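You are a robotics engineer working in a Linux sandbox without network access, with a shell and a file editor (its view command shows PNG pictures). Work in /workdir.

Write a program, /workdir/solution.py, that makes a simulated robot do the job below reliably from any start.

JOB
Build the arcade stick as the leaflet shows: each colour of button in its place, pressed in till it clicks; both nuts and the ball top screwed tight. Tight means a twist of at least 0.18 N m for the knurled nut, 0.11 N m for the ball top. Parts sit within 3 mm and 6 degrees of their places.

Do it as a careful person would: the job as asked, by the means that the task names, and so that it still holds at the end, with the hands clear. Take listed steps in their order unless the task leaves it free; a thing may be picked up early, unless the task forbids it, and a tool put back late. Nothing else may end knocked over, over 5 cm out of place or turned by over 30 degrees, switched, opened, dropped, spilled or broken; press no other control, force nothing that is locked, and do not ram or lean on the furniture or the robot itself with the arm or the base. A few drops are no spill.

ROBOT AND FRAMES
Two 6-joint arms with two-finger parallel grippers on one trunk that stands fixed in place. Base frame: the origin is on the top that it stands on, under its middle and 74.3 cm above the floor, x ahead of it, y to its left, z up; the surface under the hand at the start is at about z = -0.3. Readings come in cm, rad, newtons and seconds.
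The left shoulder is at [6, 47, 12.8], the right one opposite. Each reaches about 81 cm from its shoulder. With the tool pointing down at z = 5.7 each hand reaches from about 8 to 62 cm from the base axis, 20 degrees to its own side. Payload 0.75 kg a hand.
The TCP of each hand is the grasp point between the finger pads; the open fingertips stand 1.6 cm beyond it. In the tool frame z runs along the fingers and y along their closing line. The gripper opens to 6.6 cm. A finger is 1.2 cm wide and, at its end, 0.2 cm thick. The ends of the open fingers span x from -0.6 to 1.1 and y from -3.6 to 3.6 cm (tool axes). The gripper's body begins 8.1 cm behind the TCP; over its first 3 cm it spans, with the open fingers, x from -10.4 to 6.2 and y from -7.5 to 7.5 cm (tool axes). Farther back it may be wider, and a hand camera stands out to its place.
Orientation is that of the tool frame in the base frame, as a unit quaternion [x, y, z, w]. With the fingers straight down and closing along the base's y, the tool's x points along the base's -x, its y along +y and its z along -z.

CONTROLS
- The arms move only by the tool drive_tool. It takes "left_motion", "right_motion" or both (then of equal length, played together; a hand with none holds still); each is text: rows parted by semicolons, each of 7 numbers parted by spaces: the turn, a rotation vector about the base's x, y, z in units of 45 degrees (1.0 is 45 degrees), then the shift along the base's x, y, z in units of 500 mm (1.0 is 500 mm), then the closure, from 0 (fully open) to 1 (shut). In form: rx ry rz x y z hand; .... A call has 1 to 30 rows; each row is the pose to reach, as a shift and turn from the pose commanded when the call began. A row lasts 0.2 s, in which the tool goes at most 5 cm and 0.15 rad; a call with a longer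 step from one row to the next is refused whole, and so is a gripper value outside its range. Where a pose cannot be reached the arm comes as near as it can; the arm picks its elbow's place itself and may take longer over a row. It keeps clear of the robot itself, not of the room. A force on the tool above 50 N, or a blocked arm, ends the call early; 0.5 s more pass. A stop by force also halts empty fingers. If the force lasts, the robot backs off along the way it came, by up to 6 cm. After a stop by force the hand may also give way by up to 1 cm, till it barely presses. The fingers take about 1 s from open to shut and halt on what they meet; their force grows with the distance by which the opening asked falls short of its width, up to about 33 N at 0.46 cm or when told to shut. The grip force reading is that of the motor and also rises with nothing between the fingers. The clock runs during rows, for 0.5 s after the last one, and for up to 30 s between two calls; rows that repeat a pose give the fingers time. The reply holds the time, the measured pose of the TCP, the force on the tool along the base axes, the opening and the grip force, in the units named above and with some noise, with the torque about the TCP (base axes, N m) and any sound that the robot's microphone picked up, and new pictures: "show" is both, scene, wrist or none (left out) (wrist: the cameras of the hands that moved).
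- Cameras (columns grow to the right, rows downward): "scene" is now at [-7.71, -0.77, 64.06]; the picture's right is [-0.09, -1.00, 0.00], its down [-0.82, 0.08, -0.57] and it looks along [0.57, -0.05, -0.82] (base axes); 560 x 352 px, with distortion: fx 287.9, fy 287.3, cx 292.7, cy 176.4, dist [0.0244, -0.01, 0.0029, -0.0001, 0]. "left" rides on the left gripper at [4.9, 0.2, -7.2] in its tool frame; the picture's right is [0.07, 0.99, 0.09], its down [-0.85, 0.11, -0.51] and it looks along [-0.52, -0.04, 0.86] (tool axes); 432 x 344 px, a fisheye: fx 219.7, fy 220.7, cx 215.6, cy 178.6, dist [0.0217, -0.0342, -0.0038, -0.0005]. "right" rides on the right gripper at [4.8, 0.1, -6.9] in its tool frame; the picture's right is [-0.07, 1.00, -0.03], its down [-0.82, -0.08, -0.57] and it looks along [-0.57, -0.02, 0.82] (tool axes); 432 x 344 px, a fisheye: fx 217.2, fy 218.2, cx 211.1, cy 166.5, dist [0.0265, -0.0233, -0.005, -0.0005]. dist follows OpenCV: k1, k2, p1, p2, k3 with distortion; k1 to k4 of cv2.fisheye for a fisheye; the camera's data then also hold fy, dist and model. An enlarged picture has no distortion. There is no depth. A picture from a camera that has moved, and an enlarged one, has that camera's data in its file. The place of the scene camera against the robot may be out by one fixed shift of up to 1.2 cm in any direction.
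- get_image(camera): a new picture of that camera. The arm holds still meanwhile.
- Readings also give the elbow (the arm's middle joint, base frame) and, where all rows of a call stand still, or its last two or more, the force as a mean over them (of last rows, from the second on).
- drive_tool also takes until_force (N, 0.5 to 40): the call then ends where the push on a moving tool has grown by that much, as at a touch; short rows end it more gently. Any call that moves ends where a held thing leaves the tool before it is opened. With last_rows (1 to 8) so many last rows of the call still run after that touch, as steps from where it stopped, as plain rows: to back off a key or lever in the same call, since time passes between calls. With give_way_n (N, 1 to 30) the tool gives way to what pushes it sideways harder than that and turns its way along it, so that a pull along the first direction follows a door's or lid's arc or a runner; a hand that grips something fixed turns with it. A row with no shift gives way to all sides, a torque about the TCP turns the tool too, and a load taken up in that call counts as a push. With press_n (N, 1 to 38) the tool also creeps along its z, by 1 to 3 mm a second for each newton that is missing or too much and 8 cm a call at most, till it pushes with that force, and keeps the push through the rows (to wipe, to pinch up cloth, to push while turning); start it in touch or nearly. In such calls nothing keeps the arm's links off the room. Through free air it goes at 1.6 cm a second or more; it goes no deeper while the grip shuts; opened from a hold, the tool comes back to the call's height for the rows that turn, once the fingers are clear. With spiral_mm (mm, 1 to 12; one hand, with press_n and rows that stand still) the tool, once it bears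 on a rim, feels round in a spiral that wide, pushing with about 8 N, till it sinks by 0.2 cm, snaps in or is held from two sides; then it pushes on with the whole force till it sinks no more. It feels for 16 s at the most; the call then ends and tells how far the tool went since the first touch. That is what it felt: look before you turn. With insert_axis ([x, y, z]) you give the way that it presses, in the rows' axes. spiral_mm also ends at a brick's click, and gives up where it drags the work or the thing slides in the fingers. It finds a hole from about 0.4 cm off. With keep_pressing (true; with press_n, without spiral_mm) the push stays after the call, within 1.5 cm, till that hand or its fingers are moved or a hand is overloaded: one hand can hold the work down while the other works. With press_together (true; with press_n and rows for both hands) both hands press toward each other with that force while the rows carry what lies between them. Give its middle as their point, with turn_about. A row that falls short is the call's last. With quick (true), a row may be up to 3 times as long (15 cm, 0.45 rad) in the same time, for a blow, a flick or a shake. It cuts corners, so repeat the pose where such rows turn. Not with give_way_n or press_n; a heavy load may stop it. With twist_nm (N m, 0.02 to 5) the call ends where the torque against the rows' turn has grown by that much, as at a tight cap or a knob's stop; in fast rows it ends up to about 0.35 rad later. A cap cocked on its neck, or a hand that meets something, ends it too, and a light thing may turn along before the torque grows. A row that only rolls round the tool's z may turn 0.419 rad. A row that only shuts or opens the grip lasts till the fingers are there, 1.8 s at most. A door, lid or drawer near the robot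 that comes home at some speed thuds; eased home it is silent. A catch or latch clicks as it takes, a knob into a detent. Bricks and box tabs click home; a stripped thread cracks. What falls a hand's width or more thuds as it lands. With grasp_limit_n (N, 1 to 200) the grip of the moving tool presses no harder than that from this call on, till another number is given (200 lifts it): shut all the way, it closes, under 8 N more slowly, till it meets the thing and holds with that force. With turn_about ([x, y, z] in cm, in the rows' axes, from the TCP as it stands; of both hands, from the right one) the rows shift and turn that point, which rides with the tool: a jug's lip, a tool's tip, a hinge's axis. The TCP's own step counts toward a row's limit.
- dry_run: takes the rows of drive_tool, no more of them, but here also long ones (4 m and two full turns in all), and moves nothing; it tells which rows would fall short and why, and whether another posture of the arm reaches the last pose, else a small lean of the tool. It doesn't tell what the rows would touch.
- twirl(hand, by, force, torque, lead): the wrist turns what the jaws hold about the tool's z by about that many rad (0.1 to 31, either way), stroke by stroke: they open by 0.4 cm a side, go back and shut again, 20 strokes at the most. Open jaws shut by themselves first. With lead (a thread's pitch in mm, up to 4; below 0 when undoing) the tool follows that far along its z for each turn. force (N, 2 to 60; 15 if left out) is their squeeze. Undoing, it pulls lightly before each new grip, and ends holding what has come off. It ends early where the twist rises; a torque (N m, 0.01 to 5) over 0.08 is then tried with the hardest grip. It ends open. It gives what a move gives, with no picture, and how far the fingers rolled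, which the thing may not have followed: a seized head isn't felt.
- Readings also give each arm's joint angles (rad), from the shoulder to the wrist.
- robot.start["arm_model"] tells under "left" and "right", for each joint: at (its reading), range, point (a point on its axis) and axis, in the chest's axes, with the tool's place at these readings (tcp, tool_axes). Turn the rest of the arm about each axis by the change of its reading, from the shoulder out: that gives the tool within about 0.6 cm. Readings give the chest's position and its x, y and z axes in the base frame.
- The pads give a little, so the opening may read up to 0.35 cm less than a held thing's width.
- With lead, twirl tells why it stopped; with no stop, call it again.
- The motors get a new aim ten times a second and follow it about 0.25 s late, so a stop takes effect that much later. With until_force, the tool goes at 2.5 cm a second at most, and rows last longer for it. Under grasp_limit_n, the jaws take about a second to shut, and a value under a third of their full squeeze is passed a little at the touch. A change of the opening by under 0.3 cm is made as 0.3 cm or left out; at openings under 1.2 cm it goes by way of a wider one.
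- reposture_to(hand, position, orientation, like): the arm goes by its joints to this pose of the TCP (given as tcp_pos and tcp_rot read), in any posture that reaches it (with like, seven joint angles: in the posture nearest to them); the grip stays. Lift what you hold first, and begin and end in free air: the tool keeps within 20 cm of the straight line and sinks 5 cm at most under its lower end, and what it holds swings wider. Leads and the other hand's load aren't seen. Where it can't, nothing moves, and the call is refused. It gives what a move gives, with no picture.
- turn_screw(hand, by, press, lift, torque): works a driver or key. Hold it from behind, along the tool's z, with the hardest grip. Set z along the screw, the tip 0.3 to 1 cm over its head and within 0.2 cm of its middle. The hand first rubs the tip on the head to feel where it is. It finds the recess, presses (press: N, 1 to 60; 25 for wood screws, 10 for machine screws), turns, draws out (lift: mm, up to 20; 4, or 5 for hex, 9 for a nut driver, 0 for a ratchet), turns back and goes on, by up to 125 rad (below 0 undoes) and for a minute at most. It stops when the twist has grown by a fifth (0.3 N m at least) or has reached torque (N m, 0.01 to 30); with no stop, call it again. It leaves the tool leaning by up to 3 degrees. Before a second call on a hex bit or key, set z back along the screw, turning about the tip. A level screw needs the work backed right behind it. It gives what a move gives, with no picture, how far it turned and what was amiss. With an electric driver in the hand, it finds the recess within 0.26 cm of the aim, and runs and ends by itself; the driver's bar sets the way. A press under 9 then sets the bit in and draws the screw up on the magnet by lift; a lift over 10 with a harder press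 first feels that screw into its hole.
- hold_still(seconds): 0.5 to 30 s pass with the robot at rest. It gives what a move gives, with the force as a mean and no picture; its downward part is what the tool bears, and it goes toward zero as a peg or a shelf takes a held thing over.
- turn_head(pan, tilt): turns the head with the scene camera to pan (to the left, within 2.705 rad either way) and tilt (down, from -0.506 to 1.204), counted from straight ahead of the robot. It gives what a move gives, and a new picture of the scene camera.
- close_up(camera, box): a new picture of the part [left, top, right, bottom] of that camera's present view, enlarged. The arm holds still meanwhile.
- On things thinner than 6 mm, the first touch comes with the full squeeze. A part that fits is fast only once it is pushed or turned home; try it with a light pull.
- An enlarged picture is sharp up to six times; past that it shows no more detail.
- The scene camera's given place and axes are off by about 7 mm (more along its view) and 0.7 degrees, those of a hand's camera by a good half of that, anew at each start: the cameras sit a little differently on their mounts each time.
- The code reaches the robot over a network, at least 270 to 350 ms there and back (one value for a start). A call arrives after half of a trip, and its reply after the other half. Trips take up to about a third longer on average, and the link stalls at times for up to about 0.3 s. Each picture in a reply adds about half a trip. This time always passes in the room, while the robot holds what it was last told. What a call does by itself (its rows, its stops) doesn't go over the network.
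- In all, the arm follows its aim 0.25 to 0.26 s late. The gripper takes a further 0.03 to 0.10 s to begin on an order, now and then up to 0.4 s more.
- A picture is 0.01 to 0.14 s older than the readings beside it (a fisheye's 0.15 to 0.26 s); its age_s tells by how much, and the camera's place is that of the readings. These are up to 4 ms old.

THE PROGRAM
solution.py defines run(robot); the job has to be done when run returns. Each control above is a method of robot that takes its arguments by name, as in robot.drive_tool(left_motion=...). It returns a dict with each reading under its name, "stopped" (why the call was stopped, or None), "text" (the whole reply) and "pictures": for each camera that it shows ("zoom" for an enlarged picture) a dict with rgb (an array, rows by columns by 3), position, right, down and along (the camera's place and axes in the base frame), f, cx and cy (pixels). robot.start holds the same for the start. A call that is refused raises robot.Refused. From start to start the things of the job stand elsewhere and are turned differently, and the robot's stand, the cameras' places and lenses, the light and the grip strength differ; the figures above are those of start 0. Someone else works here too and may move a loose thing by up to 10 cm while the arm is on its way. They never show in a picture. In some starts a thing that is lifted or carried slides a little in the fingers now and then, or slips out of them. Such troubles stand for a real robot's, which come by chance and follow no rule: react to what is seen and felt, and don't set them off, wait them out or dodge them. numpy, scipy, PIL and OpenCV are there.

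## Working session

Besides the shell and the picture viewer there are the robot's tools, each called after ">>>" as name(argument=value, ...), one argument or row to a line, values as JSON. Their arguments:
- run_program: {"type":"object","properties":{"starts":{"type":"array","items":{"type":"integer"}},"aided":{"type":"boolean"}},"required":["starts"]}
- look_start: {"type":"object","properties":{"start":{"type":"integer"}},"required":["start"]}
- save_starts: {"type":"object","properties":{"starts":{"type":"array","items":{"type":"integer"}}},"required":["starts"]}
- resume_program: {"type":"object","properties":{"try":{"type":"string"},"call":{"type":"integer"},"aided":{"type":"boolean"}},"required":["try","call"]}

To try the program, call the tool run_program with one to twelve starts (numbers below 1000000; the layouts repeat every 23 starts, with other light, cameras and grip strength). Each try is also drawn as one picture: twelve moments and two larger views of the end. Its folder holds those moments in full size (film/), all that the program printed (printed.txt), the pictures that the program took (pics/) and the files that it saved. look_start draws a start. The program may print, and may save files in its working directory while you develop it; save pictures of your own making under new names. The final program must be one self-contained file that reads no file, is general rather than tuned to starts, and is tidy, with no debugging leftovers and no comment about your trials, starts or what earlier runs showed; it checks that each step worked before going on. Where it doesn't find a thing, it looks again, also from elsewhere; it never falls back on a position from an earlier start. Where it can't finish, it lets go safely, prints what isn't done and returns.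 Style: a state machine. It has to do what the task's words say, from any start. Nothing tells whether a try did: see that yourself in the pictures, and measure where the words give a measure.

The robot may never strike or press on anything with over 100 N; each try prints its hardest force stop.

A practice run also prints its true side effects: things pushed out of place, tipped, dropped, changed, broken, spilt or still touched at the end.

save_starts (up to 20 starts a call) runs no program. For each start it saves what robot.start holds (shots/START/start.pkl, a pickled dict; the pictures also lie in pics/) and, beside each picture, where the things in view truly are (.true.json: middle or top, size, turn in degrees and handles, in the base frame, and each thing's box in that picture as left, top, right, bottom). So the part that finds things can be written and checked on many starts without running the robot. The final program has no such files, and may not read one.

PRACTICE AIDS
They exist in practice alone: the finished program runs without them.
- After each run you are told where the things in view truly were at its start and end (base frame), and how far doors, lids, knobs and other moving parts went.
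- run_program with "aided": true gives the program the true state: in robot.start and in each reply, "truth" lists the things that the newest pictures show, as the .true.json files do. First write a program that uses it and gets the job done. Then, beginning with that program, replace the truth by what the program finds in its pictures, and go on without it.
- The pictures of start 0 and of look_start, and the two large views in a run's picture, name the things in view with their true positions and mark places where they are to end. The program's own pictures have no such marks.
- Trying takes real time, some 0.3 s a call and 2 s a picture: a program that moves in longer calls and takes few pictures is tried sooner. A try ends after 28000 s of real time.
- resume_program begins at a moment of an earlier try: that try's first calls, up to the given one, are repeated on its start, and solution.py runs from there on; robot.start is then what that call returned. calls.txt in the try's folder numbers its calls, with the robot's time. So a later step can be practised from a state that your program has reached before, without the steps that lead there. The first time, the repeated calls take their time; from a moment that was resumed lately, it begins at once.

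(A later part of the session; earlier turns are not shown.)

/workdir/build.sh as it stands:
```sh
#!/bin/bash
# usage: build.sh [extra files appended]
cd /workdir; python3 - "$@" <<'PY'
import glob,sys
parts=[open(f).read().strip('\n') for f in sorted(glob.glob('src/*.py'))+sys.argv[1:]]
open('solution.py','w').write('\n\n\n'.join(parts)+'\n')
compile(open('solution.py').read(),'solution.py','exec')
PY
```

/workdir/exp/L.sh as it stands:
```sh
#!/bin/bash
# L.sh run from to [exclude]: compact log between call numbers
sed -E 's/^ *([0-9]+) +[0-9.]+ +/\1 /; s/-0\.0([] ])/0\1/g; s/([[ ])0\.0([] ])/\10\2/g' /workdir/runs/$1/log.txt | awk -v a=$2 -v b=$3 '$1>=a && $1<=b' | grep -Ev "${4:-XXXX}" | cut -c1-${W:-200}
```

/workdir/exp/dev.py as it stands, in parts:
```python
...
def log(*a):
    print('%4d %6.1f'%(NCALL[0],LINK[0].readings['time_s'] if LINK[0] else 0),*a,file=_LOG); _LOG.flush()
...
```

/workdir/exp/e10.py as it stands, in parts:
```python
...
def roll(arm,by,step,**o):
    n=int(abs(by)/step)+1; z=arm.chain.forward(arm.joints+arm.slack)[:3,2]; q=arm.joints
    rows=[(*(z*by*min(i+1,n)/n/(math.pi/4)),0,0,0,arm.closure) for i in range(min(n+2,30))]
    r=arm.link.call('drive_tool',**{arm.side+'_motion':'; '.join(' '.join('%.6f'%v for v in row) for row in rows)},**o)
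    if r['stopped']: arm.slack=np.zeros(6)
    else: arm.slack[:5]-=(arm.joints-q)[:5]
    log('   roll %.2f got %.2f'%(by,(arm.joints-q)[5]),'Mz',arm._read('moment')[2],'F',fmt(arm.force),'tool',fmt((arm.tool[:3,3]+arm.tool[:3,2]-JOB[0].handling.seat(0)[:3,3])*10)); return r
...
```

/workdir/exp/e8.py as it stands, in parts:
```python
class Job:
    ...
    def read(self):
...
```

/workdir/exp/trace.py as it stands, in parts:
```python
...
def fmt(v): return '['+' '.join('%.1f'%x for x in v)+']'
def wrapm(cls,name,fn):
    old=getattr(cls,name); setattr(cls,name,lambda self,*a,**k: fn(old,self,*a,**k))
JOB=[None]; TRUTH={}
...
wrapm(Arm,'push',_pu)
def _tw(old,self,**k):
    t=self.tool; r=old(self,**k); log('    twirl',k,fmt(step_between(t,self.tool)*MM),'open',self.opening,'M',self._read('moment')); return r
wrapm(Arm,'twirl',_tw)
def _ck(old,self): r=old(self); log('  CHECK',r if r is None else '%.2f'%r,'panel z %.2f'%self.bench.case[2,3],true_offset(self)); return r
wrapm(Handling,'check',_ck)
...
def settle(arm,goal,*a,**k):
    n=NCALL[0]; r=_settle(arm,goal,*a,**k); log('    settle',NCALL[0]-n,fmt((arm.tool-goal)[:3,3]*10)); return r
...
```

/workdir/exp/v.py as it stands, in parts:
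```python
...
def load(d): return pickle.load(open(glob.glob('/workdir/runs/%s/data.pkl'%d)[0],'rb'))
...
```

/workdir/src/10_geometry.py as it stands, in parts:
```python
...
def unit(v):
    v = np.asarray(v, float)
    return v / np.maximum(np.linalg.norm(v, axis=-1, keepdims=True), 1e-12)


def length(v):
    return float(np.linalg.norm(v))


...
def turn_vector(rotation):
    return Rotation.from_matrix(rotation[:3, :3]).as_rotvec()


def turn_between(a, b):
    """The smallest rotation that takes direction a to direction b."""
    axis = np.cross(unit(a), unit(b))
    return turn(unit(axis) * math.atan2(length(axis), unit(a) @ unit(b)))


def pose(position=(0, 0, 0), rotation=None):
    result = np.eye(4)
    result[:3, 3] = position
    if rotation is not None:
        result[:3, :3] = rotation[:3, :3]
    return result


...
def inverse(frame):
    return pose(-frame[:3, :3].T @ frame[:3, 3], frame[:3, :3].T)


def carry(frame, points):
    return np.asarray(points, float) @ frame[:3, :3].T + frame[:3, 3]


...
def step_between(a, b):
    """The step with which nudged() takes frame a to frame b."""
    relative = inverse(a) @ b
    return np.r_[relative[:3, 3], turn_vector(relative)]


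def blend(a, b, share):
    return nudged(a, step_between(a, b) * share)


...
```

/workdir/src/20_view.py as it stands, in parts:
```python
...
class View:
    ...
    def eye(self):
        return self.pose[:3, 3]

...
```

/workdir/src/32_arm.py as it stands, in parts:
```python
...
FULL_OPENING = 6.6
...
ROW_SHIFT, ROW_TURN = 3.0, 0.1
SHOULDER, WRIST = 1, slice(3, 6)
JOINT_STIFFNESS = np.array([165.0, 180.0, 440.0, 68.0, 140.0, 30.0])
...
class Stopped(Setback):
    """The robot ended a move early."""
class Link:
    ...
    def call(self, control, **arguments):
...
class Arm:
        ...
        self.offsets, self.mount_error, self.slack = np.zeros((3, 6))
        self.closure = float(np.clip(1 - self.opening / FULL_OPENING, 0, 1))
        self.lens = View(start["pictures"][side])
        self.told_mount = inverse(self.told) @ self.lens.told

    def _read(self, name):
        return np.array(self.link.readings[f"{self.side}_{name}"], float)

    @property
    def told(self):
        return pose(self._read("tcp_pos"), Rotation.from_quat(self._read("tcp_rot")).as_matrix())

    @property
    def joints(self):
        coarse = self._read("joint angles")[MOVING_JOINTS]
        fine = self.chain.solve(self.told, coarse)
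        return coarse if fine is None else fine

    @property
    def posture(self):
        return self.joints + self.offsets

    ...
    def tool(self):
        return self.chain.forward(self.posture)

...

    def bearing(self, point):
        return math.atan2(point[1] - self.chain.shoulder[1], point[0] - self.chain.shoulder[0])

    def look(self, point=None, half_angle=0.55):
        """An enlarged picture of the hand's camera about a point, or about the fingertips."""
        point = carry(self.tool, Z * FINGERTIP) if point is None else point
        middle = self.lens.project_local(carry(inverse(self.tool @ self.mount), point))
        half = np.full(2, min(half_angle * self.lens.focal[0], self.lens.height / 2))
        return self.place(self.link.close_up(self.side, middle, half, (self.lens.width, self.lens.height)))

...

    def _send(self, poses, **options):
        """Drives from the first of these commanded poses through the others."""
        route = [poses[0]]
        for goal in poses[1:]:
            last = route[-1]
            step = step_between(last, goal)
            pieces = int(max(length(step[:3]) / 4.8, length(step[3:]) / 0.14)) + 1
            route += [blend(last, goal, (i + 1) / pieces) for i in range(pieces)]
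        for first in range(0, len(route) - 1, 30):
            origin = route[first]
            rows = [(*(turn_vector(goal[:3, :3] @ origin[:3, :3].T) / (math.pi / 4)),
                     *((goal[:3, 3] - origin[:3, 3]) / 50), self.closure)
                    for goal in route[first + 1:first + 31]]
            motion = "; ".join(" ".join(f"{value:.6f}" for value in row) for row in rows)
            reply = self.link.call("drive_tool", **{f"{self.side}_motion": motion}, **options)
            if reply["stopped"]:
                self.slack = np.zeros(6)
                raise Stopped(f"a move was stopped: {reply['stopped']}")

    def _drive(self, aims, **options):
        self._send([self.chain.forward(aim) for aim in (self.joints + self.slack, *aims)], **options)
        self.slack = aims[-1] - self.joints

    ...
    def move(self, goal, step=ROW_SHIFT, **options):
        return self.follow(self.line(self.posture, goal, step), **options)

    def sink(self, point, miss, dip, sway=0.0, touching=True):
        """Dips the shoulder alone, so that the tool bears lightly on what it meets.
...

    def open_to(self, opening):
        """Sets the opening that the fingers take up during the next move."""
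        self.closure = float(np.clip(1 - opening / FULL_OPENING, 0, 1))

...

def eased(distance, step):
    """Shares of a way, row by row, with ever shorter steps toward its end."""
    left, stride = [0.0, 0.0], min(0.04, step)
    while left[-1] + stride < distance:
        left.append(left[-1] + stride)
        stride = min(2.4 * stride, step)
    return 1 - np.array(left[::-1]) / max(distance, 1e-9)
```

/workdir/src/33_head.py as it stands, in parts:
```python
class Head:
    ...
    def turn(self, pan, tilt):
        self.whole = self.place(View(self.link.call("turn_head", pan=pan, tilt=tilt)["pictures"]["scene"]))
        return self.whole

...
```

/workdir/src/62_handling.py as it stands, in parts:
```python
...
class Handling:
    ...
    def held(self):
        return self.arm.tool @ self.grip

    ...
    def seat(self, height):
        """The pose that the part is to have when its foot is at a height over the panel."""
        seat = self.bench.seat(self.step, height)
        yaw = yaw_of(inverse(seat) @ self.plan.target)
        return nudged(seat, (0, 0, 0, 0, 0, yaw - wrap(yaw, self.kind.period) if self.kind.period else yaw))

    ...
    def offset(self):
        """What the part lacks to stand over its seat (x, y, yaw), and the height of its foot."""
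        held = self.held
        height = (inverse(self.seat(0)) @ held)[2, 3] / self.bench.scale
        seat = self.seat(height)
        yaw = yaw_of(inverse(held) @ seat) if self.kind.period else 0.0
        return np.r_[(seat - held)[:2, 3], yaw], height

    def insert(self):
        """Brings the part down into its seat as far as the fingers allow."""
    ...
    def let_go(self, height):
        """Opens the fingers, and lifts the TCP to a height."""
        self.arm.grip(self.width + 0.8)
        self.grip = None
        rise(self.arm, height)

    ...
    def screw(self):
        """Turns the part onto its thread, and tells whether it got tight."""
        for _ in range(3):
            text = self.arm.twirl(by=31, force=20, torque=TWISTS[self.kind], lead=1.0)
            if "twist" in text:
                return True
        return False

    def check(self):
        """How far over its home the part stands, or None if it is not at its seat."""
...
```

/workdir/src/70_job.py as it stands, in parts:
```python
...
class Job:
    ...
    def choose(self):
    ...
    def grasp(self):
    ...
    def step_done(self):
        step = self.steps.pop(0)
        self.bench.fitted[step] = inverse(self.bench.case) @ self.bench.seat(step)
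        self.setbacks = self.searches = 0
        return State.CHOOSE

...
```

```bash
cd /workdir && exp/L.sh 017_start12 0 400 | cut -c1-220 | tail -70; grep -h "twirl" runs/015_start*/log.txt | cut -c1-420
```

```text
4 settle 1 [-0.9 -0.8 0.9]
5 settle 1 [-0.2 1.0 -0.1]
8 held 0.80 [-0.5 0.5 2.6 -0.3 -1.8 0] open 2.20/2.36
10 held 0.98 [-0.4 -0.3 0.3 -0.1 1.2 0] open 2.20/2.36
10 case 1.00 100 [-0.2 -0.2 0 -0.1 0 -0.1]
10 sight miss [1.9 -0.8 0] z 2.50 TRUE [-2.4 0.9] z [7.2, 8.7] tilt 3
11 trim 6 miss [-0.4 0.6 0] z 2.24 F 1
12 trim 6 miss [1.2 -0.5 0] z 1.96 F -2
13 trim 2 miss [-0.1 -0.5 0] z 1.93 F 1
14 trim 1 miss [-1.2 0.5 0] z 1.89 F -1
15 sink 6 miss [-0.7 1.1 0] z 1.83 F 2
16 sink 8 miss [0.2 0.2 0] z 1.70 F 3
17 sink 6 miss [-1.0 1.1 0] z 1.57 F 3
18 sink 6 miss [-0.4 0.5 0] z 1.38 F 1
19 sink 10 miss [-0.5 0.5 0] z 1.09 F 4
20 sink 10 miss [-0.5 0.6 0] z 1.09 F 8
21 sink 10 miss [-0.5 0.6 0] z 1.09 F 9
22 sink 10 miss [-0.5 0.6 0] z 1.09 F 9
23 [('arca', -77.0, -0.2, 0), ('knur', -68.0, 5.9, 0)]
24 roll 2.64 got -2.64 Mz 0.08 F [-10.3 9.3 7.8] tool [-1.8 -0.5 17.6]
25 [('arca', -77.0, -0.2, 0), ('knur', 140.0, 5.9, 0)]
27 roll -4.81 got 4.83 Mz -0.05 F [-7.7 6.3 -0.7] tool [0.5 -0.8 13.2]
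28 trim 0 miss [1.2 -2.2 0] z 1.45 F -0
29 open 2.32
30 sink 4 miss [0.7 -2.3 0] z 1.44 F 10
31 roll 4.82 got -4.80 Mz 0.08 F [-4.0 2.8 10.3] tool [-2.7 0.1 17.0]
32 [('arca', -77.0, -0.2, 0), ('knur', -129.0, 5.8, 0)]
34 roll -4.78 got 4.77 Mz 0.04 F [1.2 -2.2 1.7] tool [-1.1 -1.0 13.6]
35 trim 0 miss [2.2 0.9 0] z 0.55 F 0
36 open 2.2
37 sink 4 miss [1.2 0.3 0] z 0.55 F 8
38 >> drive_tool ['stopped in row 4 (left hand): the torque grew by the amount asked; the commanded pose is now the measured one']
38 roll 4.79 got -0.53 Mz -0.04 F [0.8 0 2.7] tool [-1.2 -0.8 13.0]
39 [('arca', -77.0, -0.2, 0), ('knur', -158.0, 5.8, 0)]
41 roll 0.87 got -0.87 Mz 0 F [-6.6 5.7 -1.6] tool [-2.3 -0.4 14.2]
43 roll 0.04 got -0.04 Mz 0.03 F [-8.1 8.5 0.2] tool [-2.6 -0.1 14.3]
44 [('arca', -77.0, -0.2, 0), ('knur', -161.0, 5.8, 0)]
45 roll 0.04 got -0.04 Mz 0.06 F [-7.8 6.5 -0.5] tool [-2.6 0 14.2]
46 [('arca', -77.0, -0.2, 0), ('knur', -164.0, 5.8, 0)]
47 roll 0.04 got -0.04 Mz 0 F [-7.1 6.5 -0.2] tool [-2.6 0.1 14.2]
48 [('arca', -77.0, -0.2, 0), ('knur', -167.0, 5.8, 0)]
49 roll 0.04 got -0.04 Mz 0.03 F [-4.9 3.9 0.4] tool [-2.6 0.1 14.3]
50 [('arca', -77.0, -0.2, 0), ('knur', -169.0, 5.8, 0)]
51 roll 0.04 got -0.04 Mz 0.01 F [-7.5 6.1 0] tool [-2.6 0.2 14.2]
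52 [('arca', -77.0, -0.2, 0), ('knur', -171.0, 5.8, 0)]
53 roll 0.04 got -0.04 Mz 0.01 F [-6.5 7.3 -0.4] tool [-2.6 0.3 14.2]
54 [('arca', -77.0, -0.2, 0), ('knur', -174.0, 5.8, 0)]
55 roll 0.04 got -0.04 Mz 0.11 F [-2.9 3.0 -1.0] tool [-2.6 0.3 14.2]
56 [('arca', -77.0, -0.2, 0), ('knur', -176.0, 5.8, 0)]
57 roll 0.04 got -0.04 Mz 0.1 F [-4.3 4.9 0] tool [-2.6 0.4 14.2]
58 [('arca', -77.0, -0.2, 0), ('knur', -179.0, 5.8, 0)]
59 roll 0.04 got -0.05 Mz -0.02 F [-7.2 8.2 0] tool [-2.5 0.5 14.1]
60 [('arca', -77.0, -0.2, 0), ('knur', 178.0, 5.8, 0)]
61 roll 0.04 got -0.03 Mz 0.02 F [-7.1 6.8 0.4] tool [-2.5 0.7 14.0]
62 [('arca', -77.0, -0.2, 0), ('knur', 175.0, 5.8, 0)]
63 roll 0.10 got -0.10 Mz 0.03 F [-7.4 6.1 -1.0] tool [-2.5 0.7 14.0]
64 [('arca', -77.0, -0.2, 0), ('knur', 169.0, 5.8, 0)]
65 roll 0.10 got -0.10 Mz 0.03 F [-9.4 9.9 0.2] tool [-2.4 1.0 14.1]
66 [('arca', -77.0, -0.2, 0), ('knur', 163.0, 5.8, 0)]
67 roll 0.10 got -0.09 Mz 0.06 F [-5.4 6.3 -0.1] tool [-2.2 1.1 14.1]
68 [('arca', -77.0, -0.2, 0), ('knur', 157.0, 5.8, 0)]
69 roll 0.10 got -0.10 Mz 0.07 F [-6.3 7.0 0.5] tool [-2.1 1.3 14.3]
70 [('arca', -77.0, -0.2, 0), ('knur', 151.0, 5.8, 0)]
71 roll 0.10 got -0.10 Mz 0.09 F [-6.5 6.3 0.5] tool [-1.9 1.3 14.5]
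72 [('arca', -77.0, -0.2, 0), ('knur', 144.0, 5.8, 0)]
73 roll 0.10 got -0.10 Mz 0.07 F [-6.6 6.9 -0.6] tool [-1.7 1.5 14.6]
74 [('arca', -77.0, -0.2, 0), ('knur', 138.0, 5.8, 0)]
74 release miss [3.0 -3.5 0] z 0.68
78 case 0.99 274 [0.2 0.6 -0.2 0 0 0.1]
78 CHECK 0.52 panel z 4.79 TRUE [-0.2 0.9] z [5.8, 7.1] tilt 0
 232  521.7   >> twirl ['fingers rolled: 9.268', 'strokes: 6']
 232  521.7     twirl {'by': 31, 'force': 20, 'torque': 0.27, 'lead': 1.0} [-0.6 -0.5 1.0 0.8 0.7 168.9] open 6.56 M [0.13 0.15 0.02]
 233  593.9   >> twirl ['fingers rolled: 4.939', 'strokes: 4']
 233  593.9     twirl {'by': 31, 'force': 20, 'torque': 0.27, 'lead': 1.0} [0.7 -2.7 12.1 0.9 0.9 -0.7] open 6.52 M [-0.01  0.17 -0.05]
 234  665.7   >> twirl ['fingers rolled: 6.301', 'strokes: 4']
 234  665.7     twirl {'by': 31, 'force': 20, 'torque': 0.27, 'lead': 1.0} [-2.8 2.0 -0.3 0.6 -0.5 21.3] open 6.56 M [-0.33 -0.11  0.15]
 268  589.9   >> twirl ['fingers rolled: 2.67', 'strokes: 5']
 268  589.9     twirl {'by': 31, 'force': 20, 'torque': 0.27, 'lead': 1.0} [2.9 -3.3 8.4 -0.1 1.9 177.6] open 6.58 M [0.03 0.14 0.05]
 269  625.0   >> twirl ['fingers rolled: 0.052', 'strokes: 3', 'stopped: the arm has no room for the strokes']
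 269  625.0     twirl {'by': 31, 'force': 20, 'torque': 0.27, 'lead': 1.0} [-2.3 -3.0 -1.9 0.6 -0.9 0.1] open 2.4 M [0.07 0.28 0.09]
 270  689.1   >> twirl ['fingers rolled: 0.035', 'strokes: 2']
 270  689.1     twirl {'by': 31, 'force': 20, 'torque': 0.27, 'lead': 1.0} [1.6 -0.8 4.3 0.4 -0.2 -0.0] open 6.6 M [ 0.07 -0.02 -0.01]
 231  487.3   >> twirl ['fingers rolled: 2.443', 'strokes: 2', 'stopped: the grip shut on nothing']
 231  487.3     twirl {'by': 31, 'force': 20, 'torque': 0.27, 'lead': 1.0} [0.2 5.8 -1.3 -0.5 -0.3 94.4] open 0.0 M [0.19 0.08 0.  ]
 232  489.6   >> twirl ['fingers rolled: 0.0', 'strokes: 0', 'stopped: the jaws are shut, and hold nothing']
 232  489.6     twirl {'by': 31, 'force': 20, 'torque': 0.27, 'lead': 1.0} [0.0 0.0 0.0 0.0 0.0 0.0] open 0.0 M [ 0.2   0.06 -0.08]
 233  491.9   >> twirl ['fingers rolled: 0.0', 'strokes: 0', 'stopped: the jaws are shut, and hold nothing']
 233  491.9     twirl {'by': 31, 'force': 20, 'torque': 0.27, 'lead': 1.0} [0.0 0.0 0.0 0.0 0.0 0.0] open 0.0 M [ 0.21  0.07 -0.02]
```

```bash
cd /workdir && python3 - <<'E'
import re
p='src/32_arm.py'; s=open(p).read()
old=s[s.index('    def _send(self'):s.index('    def _drive(self')]
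new='''    def _send(self, poses, **options):
        """Drives from the first of these commanded poses through the others."""
        route = [poses[0]]
        for goal in poses[1:]:
            last = route[-1]
            step = step_between(last, goal)
            longest_turn = 0.41 if length(step[:5]) < 0.002 else 0.14
            pieces = int(max(length(step[:3]) / 4.8, length(step[3:]) / longest_turn)) + 1
            route += [blend(last, goal, (i + 1) / pieces) for i in range(pieces)]
        for first in range(0, len(route) - 1, 30):
            motion = motion_text(route[first:first + 31], self.closure)
            reply = self.link.call("drive_tool", **{f"{self.side}_motion": motion}, **options)
            if reply["stopped"]:
                self.slack = np.zeros(6)
                raise Stopped(f"a move was stopped: {reply['stopped']}")

'''
s=s.replace(old,new)
old=s[s.index('    def open_to(self'):s.index('def eased(')]
new='''    def roll(self, by, step, **options):
        """Turns the hand about its own axis, in the sense that tightens a screw."""
        aim, rows = self.joints + self.slack, int(abs(by) / step) + 1
        shares = np.minimum(np.arange(1, rows + 3) / rows, 1)
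        self._drive([aim - np.eye(6)[ROLL] * by * share for share in shares], **options)

    def open_to(self, opening):
        """Sets the opening that the fingers take up during the next move."""
        self.closure = float(np.clip(1 - opening / FULL_OPENING, 0, 1))

    def grip(self, opening, force=200):
        self.open_to(opening)
        self._send([np.eye(4)] * 3, grasp_limit_n=force)


def motion_text(poses, closure):
    """The rows that lead from the first pose through the others."""
    rows, turned = [], np.zeros(3)
    for goal in poses[1:]:
        short = turn_vector(goal[:3, :3] @ poses[0][:3, :3].T)
        turned = min((short, short - 2 * math.pi * unit(short)), key=lambda way: length(way - turned))
        rows.append((*(turned / (math.pi / 4)), *((goal - poses[0])[:3, 3] / 50), closure))
    return "; ".join(" ".join(f"{value:.6f}" for value in row) for row in rows)


'''
s=s.replace(old,new)
s=s.replace("SHOULDER, WRIST = 1, slice(3, 6)","SHOULDER, WRIST, ROLL = 1, slice(3, 6), 5")
s=s.replace('''    def bearing(self''','''    @property
    def twist(self):
        """The torque that resists a tightening turn."""
        return float(-self._read("moment") @ self.told[:3, 2])

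    def bearing(self''')
open(p,'w').write(s)
p='exp/trace.py'; s=open(p).read()
old=s[s.index('def _tw('):s.index('def _ck(')]
new='''def _ro(old,self,by,step,**k):
    q=self.joints; h=JOB[0].handling; st=''
    try: old(self,by,step,**k)
    except Stopped: st='STOP'; raise
    finally: log('    roll %.2f got %.3f'%(by,(q-self.joints)[5]),st,'M %.2f'%self.twist,'lead %.0f'%(-1e3*self.slack[5]),'at',fmt(((carry(self.tool,1.6*Z)-h.seat(0)[:3,3]))*10),'w %.2f g %.0f'%(self.opening,self._read('grip_force')))
wrapm(Arm,'roll',_ro)
'''
open(p,'w').write(s.replace(old,new))
E
python3 - <<'E'
import pickle,numpy as np
st=pickle.load(open('/workdir/shots/12/start.pkl','rb')); m=st['arm_model']['left']
print(m['point'][-1],m['axis'][-1],m['tcp'],m['tool_axes'])
E
cat > exp/e11.py <<'E'
def tru(j,h):
    h.arm.look(); T=j.link.readings['truth']; seat=h.seat(0)[:3,3]
    log('      ',[(t['name'][:4],t['yaw'],t['foot_top_z'][0],t['tilt'],{k:v for k,v in t.items() if k not in('name','yaw','foot_top_z','tilt','centre','size','box','top')}) for t in T if 'case' in t['name'] or (t['name']==h.kind.name and length((t['centre']-seat)[:2])<2.5)])
def try_roll(arm,*a,**k):
    try: arm.roll(*a,**k); return False
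    except Stopped: return True
def regrip(h,to,force):
    arm=h.arm; arm.grip(h.width+.6); arm.roll(arm.joints[5]-to,.4)
    goal=pose(h.seat(h.step.home+h.kind.tips+.05)[:3,3]+1.6*Z,turn_between(arm.tool[:3,2],-Z)@arm.tool[:3,:3])
    settle(arm,goal,.12,.2,3); arm.grip(0,force)
def screw_exp(j,force,destroy):
    j.choose(); j.grasp(); j.insert(); h=j.handling; arm=h.arm
    for i in range(3): arm.sink(h.held[:3,3],h.offset()[0]*0,.008)
    tru(j,h)
    for s in range(12):
        st=try_roll(arm,2.7+arm.joints[5],.3,twist_nm=.16); tru(j,h)
        if st and s: break
        regrip(h,2.7,force)
    regrip(h,1.5,force); tru(j,h)
    for i in range(8): arm.roll(.04,.02)
    tru(j,h); arm.roll(.5,.05); tru(j,h)
    if destroy:
        regrip(h,1.5,200)
        for i in range(12):
            arm.roll(.05,.02)
            if i%4==3: tru(j,h)
        for i in range(3): arm.roll(.5,.05); tru(j,h)
    h.grip=inverse(arm.tool)@h.seat(h.step.home); h.let_go(arm.tool[2,3]+3); h.check(); j.step_done()
def experiment(j):
    screw_exp(j,15,True)
    j.steps.pop(0)
    for i in range(2):
        j.choose(); j.grasp(); j.insert(); j.check()
    screw_exp(j,10,True)
E
cd exp && python3 mkresume.py 015_start12 218 && cd .. && ./build.sh exp/dev.py exp/trace.py exp/e11.py exp/resume.py
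```

```text
[28.07, 36.63, 25.0] [0.0076, -0.0051, 1.0] [28.01, 36.67, 15.5] [[-1.0, -0.0004, 0.0068], [-0.0003, 1.0, 0.0051], [-0.0068, 0.0051, -1.0]]
```

>>> resume_program(
  try="015_start12",
  call=218,
  aided=true,
)

```text
start 12: the program ran to its end; ended at 862 s after 159 calls; force stops 0; side effects: as nut is still touched; picture: runs/018_start12/film.png
truly, at the start (base frame, cm): arcade stick case middle [34.3, 8.6, 3.2], turned -77.0 degrees; joystick unit middle [7.0, 20.1, 3.8], turned -104.0 degrees; square gate middle [48.7, 25.1, 0.2], turned -168.0 degrees; mounting plate middle [33.2, 38.4, 1.6], turned -82.0 degrees; dust washer middle [30.5, 30.0, 1.3], turned -82.0 degrees; shaft sleeve middle [58.0, 34.8, 1.2], turned -105.0 degrees; knurled nut middle [36.5, 48.0, 0.5], turned -38.0 degrees; knurled nut middle [16.9, 31.8, 0.5], turned -170.0 degrees; ball top middle [31.1, 54.5, 1.4], turned -33.0 degrees; large arcade button middle [55.1, -14.8, 1.2], turned -17.0 degrees; large arcade button middle [31.1, -28.1, 1.2], turned -129.0 degrees; large arcade button middle [46.4, -27.9, 1.2], turned -83.0 degrees; large arcade button middle [28.6, -14.8, 1.2], turned 77.0 degrees; large arcade button middle [51.3, -5.5, 1.2], turned 16.0 degrees; large arcade button middle [22.0, -33.6, 1.2], turned -161.0 degrees; large arcade button middle [48.5, -18.1, 1.2], turned 68.0 degrees
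truly, at the end (base frame, cm): arcade stick case middle [35.1, 8.0, 3.2], turned -78.0 degrees; joystick unit middle [32.3, 17.3, 5.5], turned -78.0 degrees; square gate middle [32.4, 17.2, 4.4], turned 102.0 degrees; mounting plate middle [32.4, 17.2, 5.0], turned -77.0 degrees; dust washer middle [30.5, 30.0, 1.3], turned -82.0 degrees; shaft sleeve middle [58.0, 34.8, 1.2], turned -105.0 degrees; knurled nut middle [37.3, 18.2, 5.9], turned -54.0 degrees; knurled nut middle [16.9, 31.8, 0.5], turned -170.0 degrees; ball top middle [31.1, 54.5, 1.4], turned -33.0 degrees; large arcade button middle [55.1, -14.8, 1.2], turned -17.0 degrees; large arcade button middle [31.1, -28.1, 1.2], turned -129.0 degrees; large arcade button middle [46.4, -27.9, 1.2], turned -83.0 degrees; large arcade button middle [28.6, -14.8, 1.2], turned 77.0 degrees; large arcade button middle [51.3, -5.5, 1.2], turned 16.0 degrees; large arcade button middle [22.0, -33.6, 1.2], turned -161.0 degrees; large arcade button middle [48.5, -18.1, 1.2], turned 68.0 degrees
CRASH
```

```bash
cd /workdir && exp/L.sh 018_start12 0 400 'torque grew' | sed -E "s/, \{[^}]*\}//g; s/'//g" | cut -c1-130; tail -8 runs/018_start12/log.txt | cut -c1-200
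```

```text
1 STEP knurled nut left cost 2.8 lean 0.00  r 31 42
3 hover 0.76 [0.6 1.3 -3.7 -0.1 -0.1 0]
4 settle 1 [-0.3 -0.6 0.1]
8 settle 4 [2.8 0.4 1.3]
11 held 0.76 [-1.1 0.1 2.2 -0.4 0 0] open 2.20/2.36
13 held 0.85 [-0.6 0.3 0.8 -0.3 3.9 0] open 2.20/2.36
13 case 1.00 97 [-0.2 0 -0.2 -0.1 0 -0.1]
13 sight miss [0.7 -2.5 0] z 2.58 TRUE [-1.3 2.9] z [7.3, 8.7] tilt 1
14 settle 1 [-0.5 -1.0 -0.3]
15 held 0.85 [-0.6 -0.1 0.4 -0.1 1.3 0] open 2.20/2.36
15 case 1.00 103 [0.1 -0.1 0.1 0 0.0 0]
15 sight miss [1.0 0.7 0] z 2.21 TRUE [-1.3 -0.1] z [6.8, 8.4] tilt 4
16 trim 6 miss [-0.9 0.9 0] z 2.02 F 1
17 trim 3 miss [-0.2 -0.6 0] z 2.03 F 1
18 trim 3 miss [0.2 -0.5 0] z 1.87 F 3
19 trim 0 miss [-0.3 -0.4 0] z 1.86 F -1
20 sink 6 miss [-0.4 -0.2 0] z 1.73 F 3
21 sink 6 miss [-0.3 -0.2 0] z 1.71 F 7
22 sink 8 miss [0 0 0] z 1.41 F 3
23 sink 6 miss [0.4 -0.3 0] z 1.15 F 2
24 sink 8 miss [0.4 -0.2 0] z 1.15 F 8
25 sink 8 miss [0.4 -0.2 0] z 1.15 F 11
26 sink 8 miss [0.4 -0.2 0] z 1.15 F 8
27 [(arca, -77.0, -0.2, 0), (knur, -69.0, 5.9, 0)]
29 roll 2.99 got 2.985  M 0.09 lead 4 at [-1.4 0.1 13.7] w 2.20 g 32
30 [(arca, -77.0, -0.2, 0), (knur, 121.0, 5.9, 0)]
33 roll -5.40 got -5.425  M -0.07 lead 25 at [2.4 -0.3 7.6] w 2.92 g 0
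35 settle 2 [0.8 0.1 0.1]
38 roll 5.38 got 5.355  M 0.09 lead 28 at [-2.4 3.1 9.7] w 2.24 g 13
39 [(arca, -77.0, -0.2, 0), (knur, -19.0, 5.8, 0)]
42 roll -5.38 got -5.357  M -0.06 lead 8 at [0.7 -0.6 8.0] w 2.92 g 1
43 settle 1 [-0.1 0.6 -0.2]
46 roll 5.39 got 5.364  M 0.03 lead 24 at [-5.2 2.7 8.1] w 2.24 g 16
47 [(arca, -75.0, -0.2, 0), (knur, 159.0, 5.8, 0)]
50 roll -5.38 got -5.357  M -0.03 lead 2 at [-5.3 0 5.1] w 2.92 g 0
52 settle 2 [-1.1 -0.3 0.5]
55 roll 5.36 got 5.346  M -0.02 lead 14 at [5.4 -0.9 7.1] w 2.20 g 16
56 [(arca, -76.0, -0.2, 0), (knur, -134.0, 5.7, 0)]
59 roll -5.39 got -5.358  M 0.00 lead -17 at [1.7 -2.4 4.5] w 3.00 g 0
62 settle 3 [0.1 -0.6 0.2]
65 roll 5.38 got 5.345  M 0.03 lead 36 at [1.0 1.2 7.9] w 2.24 g 16
66 [(arca, -76.0, -0.2, 0), (knur, -89.0, 5.6, 0)]
69 roll -5.37 got -5.342  M 0.01 lead 7 at [1.4 -0.5 4.6] w 2.92 g 0
70 settle 1 [0.8 -0.5 -0.3]
73 roll 5.38 got 5.359  M 0.07 lead 25 at [2.3 0.3 12.1] w 2.24 g 13
74 [(arca, -75.0, -0.2, 0), (knur, -25.0, 5.5, 0)]
77 roll -5.38 got -5.348  M -0.04 lead -3 at [3.4 -0.1 20.9] w 2.92 g 0
78 settle 1 [-0.4 0.2 0.2]
81 roll 5.37 got 5.345  M 0.02 lead 30 at [0.5 1.4 5.4] w 2.24 g 16
82 [(arca, -75.0, -0.2, 0), (knur, 163.0, 5.5, 0)]
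85 roll -5.38 got -5.343  M -0.09 lead -5 at [-0.9 -1.9 4.5] w 2.92 g 0
87 settle 2 [0.5 0.2 0.4]
90 roll 5.37 got 5.338  M 0.02 lead 31 at [0.4 1.9 9.0] w 2.24 g 13
91 [(arca, -75.0, -0.2, 0), (knur, -128.0, 5.4, 0)]
94 roll -5.38 got -5.356  M -0.03 lead 10 at [0.4 2.0 9.5] w 2.92 g 0
95 settle 1 [1.2 -0.2 1.3]
98 roll 5.38 got 5.369  M 0.00 lead 17 at [3.9 0 7.2] w 2.24 g 16
99 [(arca, -76.0, -0.2, 0), (knur, -63.0, 5.3, 0)]
102 roll -5.39 got -5.361  M -0.12 lead -8 at [1.0 -3.0 4.4] w 2.96 g 2
104 settle 2 [0.8 0.1 -0.7]
107 roll 5.36 got 5.334  M 0.01 lead 31 at [2.2 0.6 8.0] w 2.24 g 15
108 [(arca, -76.0, -0.2, 0), (knur, 19.0, 5.3, 0)]
111 roll -5.38 got -5.349  M -0.03 lead 1 at [2.6 -1.7 4.7] w 2.92 g 0
114 settle 3 [1.3 -1.4 0.3]
116 roll 5.37 got 1.419 STOP M -0.19 lead -0 at [-4.8 -2.9 8.5] w 2.12 g 16
117 [(arca, -76.0, -0.2, 0), (knur, -8.0, 5.3, 0)]
119 roll -0.23 got -0.235  M -0.01 lead 1 at [-4.4 -3.3 8.4] w 2.92 g 0
122 settle 3 [-1.3 1.3 -0.3]
124 [(arca, -76.0, -0.2, 0), (knur, -7.0, 5.3, 0)]
125 roll 0.04 got 0.034  M 0.05 lead 8 at [-1.0 0.2 8.2] w 2.28 g 16
126 roll 0.04 got 0.047  M 0.05 lead 1 at [-1.8 0.4 8.1] w 2.24 g 15
127 roll 0.04 got 0.034  M 0.07 lead 8 at [-2.1 1.1 7.9] w 2.24 g 15
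128 roll 0.04 got 0.043  M 0.09 lead 5 at [-1.9 1.3 7.9] w 2.24 g 14
129 roll 0.04 got 0.033  M 0.12 lead 12 at [-1.7 1.5 7.9] w 2.24 g 15
130 roll 0.04 got 0.038  M 0.16 lead 13 at [-1.7 1.5 7.9] w 2.24 g 15
131 roll 0.04 got 0.041  M 0.21 lead 12 at [-1.8 1.5 7.9] w 2.24 g 14
132 roll 0.04 got 0.045  M 0.14 lead 7 at [-1.9 1.4 7.9] w 2.24 g 15
133 [(arca, -75.0, -0.2, 0), (knur, -11.0, 5.3, 0)]
134 roll 0.50 got 0.505  M 0.24 lead 2 at [-5.7 2.6 8.1] w 2.12 g 15
135 [(arca, -76.0, -0.2, 0), (knur, -16.0, 5.3, 0)]
137 roll -0.82 got -0.825  M -0.04 lead 4 at [-2.9 1.9 8.0] w 2.92 g 0
138 settle 1 [-0.3 -0.2 0.4]
140 roll 0.05 got 0.030  M 0.26 lead 22 at [-0.5 0.1 8.6] w 2.28 g 33
141 roll 0.05 got 0.047  M 0.30 lead 25 at [-0.5 0.1 8.6] w 2.28 g 33
142 roll 0.05 got 0.044  M 0.27 lead 31 at [-0.7 0.2 8.6] w 2.28 g 33
143 roll 0.05 got 0.062  M 0.17 lead 19 at [-1.2 0.3 8.4] w 2.24 g 33
144 [(arca, -76.0, -0.2, 0), (knur, -23.0, 5.3, 0)]
145 roll 0.05 got 0.038  M 0.32 lead 31 at [-1.5 0.4 8.4] w 2.24 g 33
146 roll 0.05 got 0.045  M 0.46 lead 36 at [-1.6 0.4 8.4] w 2.24 g 33
147 roll 0.05 got 0.054  M 0.47 lead 32 at [-1.6 0.5 8.3] w 2.24 g 33
148 roll 0.05 got 0.049  M 0.48 lead 33 at [-1.6 0.6 8.3] w 2.24 g 33
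149 [(arca, -76.0, -0.2, 0), (knur, -31.0, 5.3, 0)]
150 roll 0.05 got 0.044  M 0.55 lead 40 at [-1.8 0.7 8.4] w 2.24 g 33
151 roll 0.05 got 0.061  M 0.43 lead 29 at [-2.0 0.8 8.4] w 2.24 g 33
152 roll 0.05 got 0.057  M 0.37 lead 22 at [-2.4 0.9 8.4] w 2.20 g 33
153 roll 0.05 got 0.051  M 0.32 lead 21 at [-3.0 1.0 8.6] w 2.16 g 34
154 [(arca, -76.0, -0.2, 0), (knur, -37.0, 5.3, 0)]
155 roll 0.50 got 0.480  M 0.72 lead 41 at [-2.5 2.5 8.3] w 2.12 g 33
156 [(arca, -77.0, -0.2, 0), (knur, -52.0, 5.3, 0)]
157 roll 0.50 got 0.535  M 0.22 lead 6 at [-1.1 7.1 8.6] w 1.56 g 33
158 [(arca, -77.0, -0.2, 0), (knur, -54.0, 5.3, 0)]
159 >> drive_tool [stopped in row 7 (left hand): the held thing left the tool; the commanded pose is now the measured one]
159 roll 0.50 got 0.276 STOP M -0.06 lead -0 at [0.8 7.0 9.2] w 0.00 g 25
159 CRASH or share in shares], **options)
    ~~~~~~~~~~~^^^^^^^^^^^^^^^^^^^^^^^^^^^^^^^^^^^^^^^^^^^^^^^^^^^^^^^^^^^^^^^^^^^^^
  File "solution.py", line 815, in _drive
    self._send([self.chain.forward(aim) for aim in (self.joints + self.slack, *aims)], **options)
    ~~~~~~~~~~^^^^^^^^^^^^^^^^^^^^^^^^^^^^^^^^^^^^^^^^^^^^^^^^^^^^^^^^^^^^^^^^^^^^^^^^^^^^^^^^^^^
  File "solution.py", line 812, in _send
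    raise Stopped(f"a move was stopped: {reply['stopped']}")
<run_path>.Stopped: a move was stopped: stopped in row 7 (left hand): the held thing left the tool; the commanded pose is now the measured one
```

```bash
cd /workdir
for r in 015_start12 015_start13 015_start3 015_start6; do echo $r; exp/L.sh $r 0 240 | grep -E "STEP|hover|held|sight" | sed -E 's/ open.*//; s/ cost [0-9.]+//; s/sight miss (\[[^]]*\]) z ([0-9.-]+)/m\1/; s/ z \[.*\] tilt/ t/; s/^[0-9]+ //' | tr '\n' ' ' | sed 's/STEP/\n/g' | cut -c1-330; echo; done; cat src/44_parts.py
```

```text
015_start12

 orange small button right lean 0.26  r 36 62 hover 0.71 [1.5 0.4 -0.1 0.4 0.2 0] held 0.66 [2.1 0.2 -0.8 -0.3 -1.3 0] held 0.52 [-1.1 0 0.9 0.1 -0.9 0] m[1.6 3.0 0]  held 0.54 [0.5 -0.1 -0.7 -0.6 0.9 0] m[0 -1.7 0]  
 green large button left lean 0.08  r 60 47 hover 0.70 [0.5 -0.8 2.4 0.1 -0.6 0] held 0.67 [1.5 0.8 -1.1 0.2 -1.7 0] held 0.71 [-2.8 0.5 -2.0 1.2 3.3 0] m[2.8 -5.6 0]  held 0.74 [2.2 -0.3 -0.9 -0.4 -3.1 0] m[-1.1 1.8 0]  
 joystick unit left lean 0.00  r 27 39 hover 0.72 [2.4 0.8 3.9 -0.1 -0.2 -0.3] held 0.84 [2.0 0.5 -1.7 -0.2 -3.3 -2.3] held 0.70 [0.1 0.1 0.6 0.1 -0.7 -0.1] m[2.9 -1.0 -0.3] TRUE [-3.6 -0.2] t 3 held 0.84 [-1.5 -0.2 -0.5 -0.1 3.5 0.1] m[1.0 -1.9 0.1] TRUE [-0.5 -1.2] t 4 
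 square gate left lean 0.00  r 48 39 hover 1.00 [-1.4 0.8 0.9 0 0 -0.2] held 1.00 [1.0 0.4 1.8 -0.2 -0.4 0.2] held 0.91 [0.1 0.2 0.4 0.7 0.1 0.1] m[0.7 0.3 0.3] TRUE [-0.4 -0.1] t 2 held 0.96 [-0.5 -0.2 0.1 -0.1 0.1 0] m[-0.5 -0.4 -0.1] TRUE [0.5 -0.2] t 1 
 mounting plate left lean 0.00  r 29 39 hover 0.99 [-2.2 1.3 -1.9 0.3 0.2 -0.2] held 0.82 [-0.5 0.4 0.1 0 0.4 0.1] held 0.95 [0.1 0 0.3 -0.2 -0.2 -0.2] m[-1.2 -1.0 -0.1] TRUE [0.6 0.9] t 1 held 0.95 [0 0.0 0.5 0 0.1 0.1] m[0.6 -0.6 -0.2] TRUE [-1.4 0.8] t 0 
 knurled nut left lean 0.00  r 31 42 hover 0.84 [-0.1 1.1 -1.8 0 -0.1 0] held 0.81 [-0.2 0.2 1.8 -0.3 -1.2 0] held 0.98 [-0.3 0.2 0.2 0.1 0.6 0] m[1.4 -1.5 0] TRUE [-2.4 1.9] t 2 held 0.96 [0.2 0 0.1 0.2 0.1 0] m[-0.4 0.2 0] TRUE [-0.4 -0.1] t 1 

015_start13

 orange small button left lean 0.08  r 58 58 hover 0.70 [0.1 -0.7 0.6 -0.1 -0.9 0] held 0.66 [1.0 -0.1 0.8 0.6 -0.3 0] held 0.64 [-0.6 0.2 -0.6 -0.5 2.8 0] m[-1.3 -0.6 0] TRUE [0.2 1.4] t 2 held 0.62 [0.1 0.2 0 0.1 0.5 0] m[-0.3 -1.0 0] TRUE [-1.8 2.4] t 1 
 green large button right lean 0.38  r 34 65 hover 0.76 [1.2 -1.0 -0.4 -0.2 0.6 0] held 0.57 [2.8 -0.2 -0.8 -0.2 -1.8 0] held 0.67 [-1.7 0.6 0.7 0.6 1.6 0] m[2.3 3.2 0] TRUE [-1.7 -3.8] t 3 held 0.72 [-0.5 -0.7 -0.4 -0.2 3.2 0] m[0.5 0.7 0] TRUE [-1.8 -1.8] t 5 
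 joystick unit left lean 0.00  r 33 40 hover 0.76 [-1.4 -1.2 0.6 0 -0.7 -0.1] held 0.88 [0.2 -0.2 0 0 0.1 0.1] held 0.99 [-0.3 -0.2 0.8 0.2 0 -0.1] m[2.0 -0.8 -0.6] TRUE [-2.9 0.2] t 0 held 0.98 [0.6 0.3 -0.1 -0.1 0 0.0] m[-0.1 -0.1 0] TRUE [-0.8 0.2] t 0 
 square gate left lean 0.00  r 28 41 hover 1.00 [-0.2 -2.0 1.5 0 -0.4 -0.2] held 0.99 [0.2 -0.3 0.1 0.2 0.2 0] held 0.98 [0.1 0.1 0.4 -0.3 -0.1 -0.1] m[-1.0 -2.0 0] TRUE [0.2 2.2] t 1 held 0.96 [0.3 0.1 2.8 0.9 -6.8 0.1] m[1.3 0.4 -0.4] TRUE [-2.8 -0.8] t 7 held 0.90 [0.1 0.2 2.2 0.2 -4.4 -0.1] m[0.5 -0.3 -0.2] TRUE [-1.9 0.2] t

015_start3

 orange small button right lean 0.26  r 37 62 hover 0.74 [4.0 2.7 0.8 0.2 0.3 0] held 0.66 [2.2 0.2 -2.3 0.2 -0.9 0] held 0.73 [-1.3 0 0.8 0 0 0] m[3.0 2.2 0]  held 0.68 [1.4 -0.2 -0.4 -0.3 -1.8 0] m[-1.5 -0.2 0]  
 green large button right lean 0.38  r 30 65 hover 0.80 [-1.1 3.0 -0.2 -0.3 0.4 0] held 0.59 [3.0 0.3 -0.7 0.5 -0.7 0] held 0.72 [-2.8 -0.1 1.1 -0.5 0.5 0] m[0.5 4.3 0] TRUE [-0.2 -3.9] t 1 held 0.66 [1.7 0 -0.7 0.3 -0.4 0] m[-1.9 -0.5 0] TRUE [0.8 -0.9] t 0 
 joystick unit left lean 0.00  r 46 45 hover 0.79 [0 -1.2 0.6 -0.4 -0.9 0.1] held 0.87 [-0.8 -0.4 -0.4 -0.4 0.2 0.2] held 0.79 [-0.5 -0.3 1.2 -0.3 0 -0.1] m[0.3 -2.7 0.1] TRUE [-0.7 2.3] t 1 held 0.82 [0.2 0.7 -0.5 0.7 -0.5 0.1] m[0 -0.7 -0.3] TRUE [-0.8 0.3] t 1 
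 square gate left lean 0.00  r 47 45 hover 0.99 [-0.4 -0.1 -0.5 0.3 -0.4 0.1] held 0.97 [-1.1 0.2 -1.2 0.1 0.2 0] held 0.85 [-0.2 -0.1 0.7 0 0.3 -0.3] m[1.0 1.7 -0.2] TRUE [-1.7 -1.6] t 2 held 0.89 [0.1 0.1 0.2 0 -0.1 0.2] m[-0.5 -0.5 -0.2] TRUE [0.2 0.3] t 0 held 0.80 [0.4 -0.1 -0.3 -0.2 0.2 -0.1] m[-1.3 1.2 0.3] TRUE [0.3 -0.7
 mounting plate left lean 0.00  r 32 45 hover 0.92 [-1.6 3.4 0.8 0.4 0 0.0] held 0.84 [-0.2 0.5 0.3 -0.2 -0.1 0.1] held 0.93 [0 -0.4 0.5 -0.2 -0.4 0] m[-0.4 -1.1 -0.1] TRUE [-0.8 1.3] t 1 

015_start6

 orange small button right lean 0.00  r 32 51 hover 0.82 [0.1 4.2 -1.6 -0.1 -0.5 0] held 0.74 [0.6 -0.1 -0.4 -0.1 -0.5 0] held 0.66 [0.1 0.3 -0.1 0.3 0.8 0] m[-0.4 1.4 0]  held 0.69 [-0.6 -0.2 0.3 0.1 -0.2 0] m[0.5 -0.2 0]  
 green large button right lean 0.00  r 20 54 hover 0.75 [1.8 2.8 1.4 0.3 -0.2 0] held 0.67 [0.2 0.2 0.7 0.2 -0.8 0] held 0.73 [0 -0.2 0.2 0.1 0.2 0] m[-0.6 0 0]  held 0.71 [-0.2 0.3 0 -0.1 0.1 0] m[0.2 -0.1 0]  
 joystick unit left lean 0.00  r 17 45 hover 0.87 [0.2 4.3 4.2 0 0.0 -0.1] held 0.97 [1.1 0 -1.0 0.1 -0.1 -0.3] held 0.82 [-0.1 0.1 0.5 0 -0.4 0.2] m[3.5 -0.7 -0.3] TRUE [-3.1 -0.2] t 0 held 0.83 [-0.2 0.3 0.2 -0.1 -0.2 0.1] m[0.6 0.1 0.1] TRUE [-1.1 -1.2] t 0 
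 square gate left lean 0.00  r 24 45 hover 1.00 [3.0 2.9 2.6 0.1 -0.2 0] held 0.97 [0.5 0 0.1 0.1 -0.2 0.1] held 0.90 [-0.1 0 0.2 -0.1 -0.2 -0.1] m[-0.3 -0.3 0.1] TRUE [-0.1 -0.2] t 1 held 0.94 [0.1 0.3 -0.3 0 0 0.1] m[-0.9 -0.2 -0.2] TRUE [0.8 -0.2] t 0 
 mounting plate left lean 0.00  r 34 45 hover 1.00 [1.3 3.4 2.1 -0.2 -0.4 0.2] held 0.89 [-0.2 0.6 -0.1 0.1 -0.1 -0.1] held 0.92 [-0.1 0.1 0.5 -0.2 0.3 0] m[-0.5 0.9 0.3] TRUE [-0.3 -1.3] t 1 held 0.95 [0.4 -0.1 0 0.0 -0.3 0] m[-0.5 0.6 -0.1] TRUE [0.7 -1.3] t 0 
 knurled nut left lean 0.00  r 31 47 hover 0.92 [1.3 4.0 0.4 0.1 -0.4 0] held 0.84 [1.1 0.4 -1.9 0.1 -0.4 0] held 0.96 [-0.2 0.2 0.8 0.1 -0.4 0] m[1.9 0 0.0] TRUE [-2.0 -0.4] t 1 held 0.96 [-0.1 -0.1 0 0.0 0.2 0] m[0.1 -0.5 0] TRUE [-1.0 -0.4] t 1 
 knurled nut left lean 0.16  r 13 43 hover 0.85 [2.9 4.2 3.4 -0.1 -0.1 0] 

# --------------------------------------------------------------------------
# Finding loose parts
# --------------------------------------------------------------------------

PAINTS = ("other", "plain", "black", "red", "orange", "yellow", "green", "blue")
# The range of each colour's hue, and its least saturation.
COLOURS = {"red": (-25, 13, 0.42), "orange": (13, 43, 0.48), "yellow": (43, 80, 0.34),
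           "green": (95, 175, 0.28), "blue": (180, 222, 0.42)}


@dataclass(eq=False)
class Part:
    """A part of the kit, and where it was last seen."""

    kind: Kind
    paint: str
    shape: Shape
    frame: np.ndarray
    merit: float = 1.0

    @property
    def spot(self):
        return self.frame[:3, 3]

    @property
    def middle(self):
        return carry(self.frame, Z * self.shape.height / 2)


def paints_of(rgb, white):
    """The index in PAINTS for each pixel of an image, given how a plain surface looks in it."""
    hue, saturation, value = cv2.split(cv2.cvtColor((rgb / white).astype(np.float32), cv2.COLOR_RGB2HSV))
    hue = wrap(hue - 120, 360) + 120
    paints = np.where(saturation < 0.24, PAINTS.index("plain"), 0).astype(np.uint8)
    paints[value < 0.42] = PAINTS.index("black")
    for name, (low, high, least) in COLOURS.items():
        paints[(hue > low) & (hue <= high) & (saturation > least) & (saturation * value > 0.13)] = PAINTS.index(name)
    return paints


def paint_map(view):
    """The paints of a picture that mostly shows the plain table."""
    smooth = cv2.GaussianBlur(view.rgb, (0, 0), 0.8)
    pixels = smooth[view.clear > 0] if view.clear.mean() > 0.05 else smooth.reshape(-1, 3)
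    brightness = pixels.max(1)
    plain = (pixels.min(1) > 0.65 * brightness) & (brightness > 0.5 * np.percentile(brightness, 90))
    return paints_of(smooth, np.median(pixels[plain] if plain.any() else pixels, axis=0) + 1)


def paint_shares(view, paints, shape, frame):
    """The share of each paint within a shape's outline."""
    inside = np.zeros_like(paints)
    for piece in shape.solids:
        cv2.fillConvexPoly(inside, cv2.convexHull(np.rint(view.project(carry(frame, piece.hull()))).astype(np.int32)), 1)
    inside = cv2.erode(inside, np.ones((3, 3), np.uint8)) & view.clear
    counts = np.bincount(paints[inside > 0], minlength=len(PAINTS))
    return dict(zip(PAINTS, counts / max(counts.sum(), 1)))


def lying_doubt(kind, aside, height):
    """The doubt about the pose of a part that stands on its foot."""
    return (aside, aside, height, 0.008, 0.008, 0.2 if kind.period else 1e-4)


def judge(view, paints, kind, shape, start):
    """The part that the picture shows near a pose, with a merit from 0 to 1."""
    fit = refine(view, shape, start, lying_doubt(kind, 1.0, 0.3), reaches=(6, 4, 3, 2, 2))
    shares = paint_shares(view, paints, shape, fit.frame)
    paint = max(kind.paints, key=shares.get)
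    shown = view.shows(outline_in(view, shape, fit.frame)[1]).mean()
    return Part(kind, paint, shape, fit.frame, fit.support * min(1, shares[paint] / 0.7) ** 2 * min(1, shown / 0.6))


def find_parts(view, shapes, table, scale, spots, reach):
    """All that looks like a part within reach of these spots on the table."""
    paints, found = paint_map(view), []
    for spot in spots:
        pixel = view.project(spot + Z)
        half = (reach + 1.5) * view.pixels_per_cm(spot)
        (left, top), (right, bottom) = np.maximum([pixel - half, pixel + half], 0).astype(int)
        window = np.s_[top:bottom, left:right]
        clear = view.clear[window] > 0
        if (view.edge_maps(1)[:EDGE_LAYERS, top:bottom, left:right].max(0)[clear] > 0.5).sum() < 12:
            continue
        present = np.bincount(paints[window][clear], minlength=len(PAINTS)) > view.pixels_per_cm(spot) ** 2
        for kind, shape in shapes.items():
            if not any(present[PAINTS.index(paint)] for paint in kind.paints):
                continue
            yaws = np.arange(0, kind.period, 0.65 / shape.radius) if kind.period else [0.0]
            anchor, starts = Z * shape.solids[0].top * 0.8, []
            for level, yaw in itertools.product(LEVELS.get(kind, (0.0,)), yaws):
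                frame = upright([spot[0], spot[1], table + level * scale], yaw)
                starts += [(merit, slid(view, frame, anchor, shift, True))
                           for merit, shift in best_shifts(view, shape, frame, reach, 3, anywhere=True)]
            starts.sort(key=lambda start: -start[0])
            found += [judge(view, paints, kind, shape, start) for merit, start in starts[:3] if merit > 0.2]
    return [part for part in found if part.merit > 0.35]


def distinct(parts):
    """Of the parts that would take up the same room, the likeliest."""
    kept = []
    for part in sorted(parts, key=lambda part: -part.merit):
        if all(length((part.spot - other.spot)[:2]) > 0.8 * (part.shape.core + other.shape.core) for other in kept):
            kept.append(part)
    return kept
```

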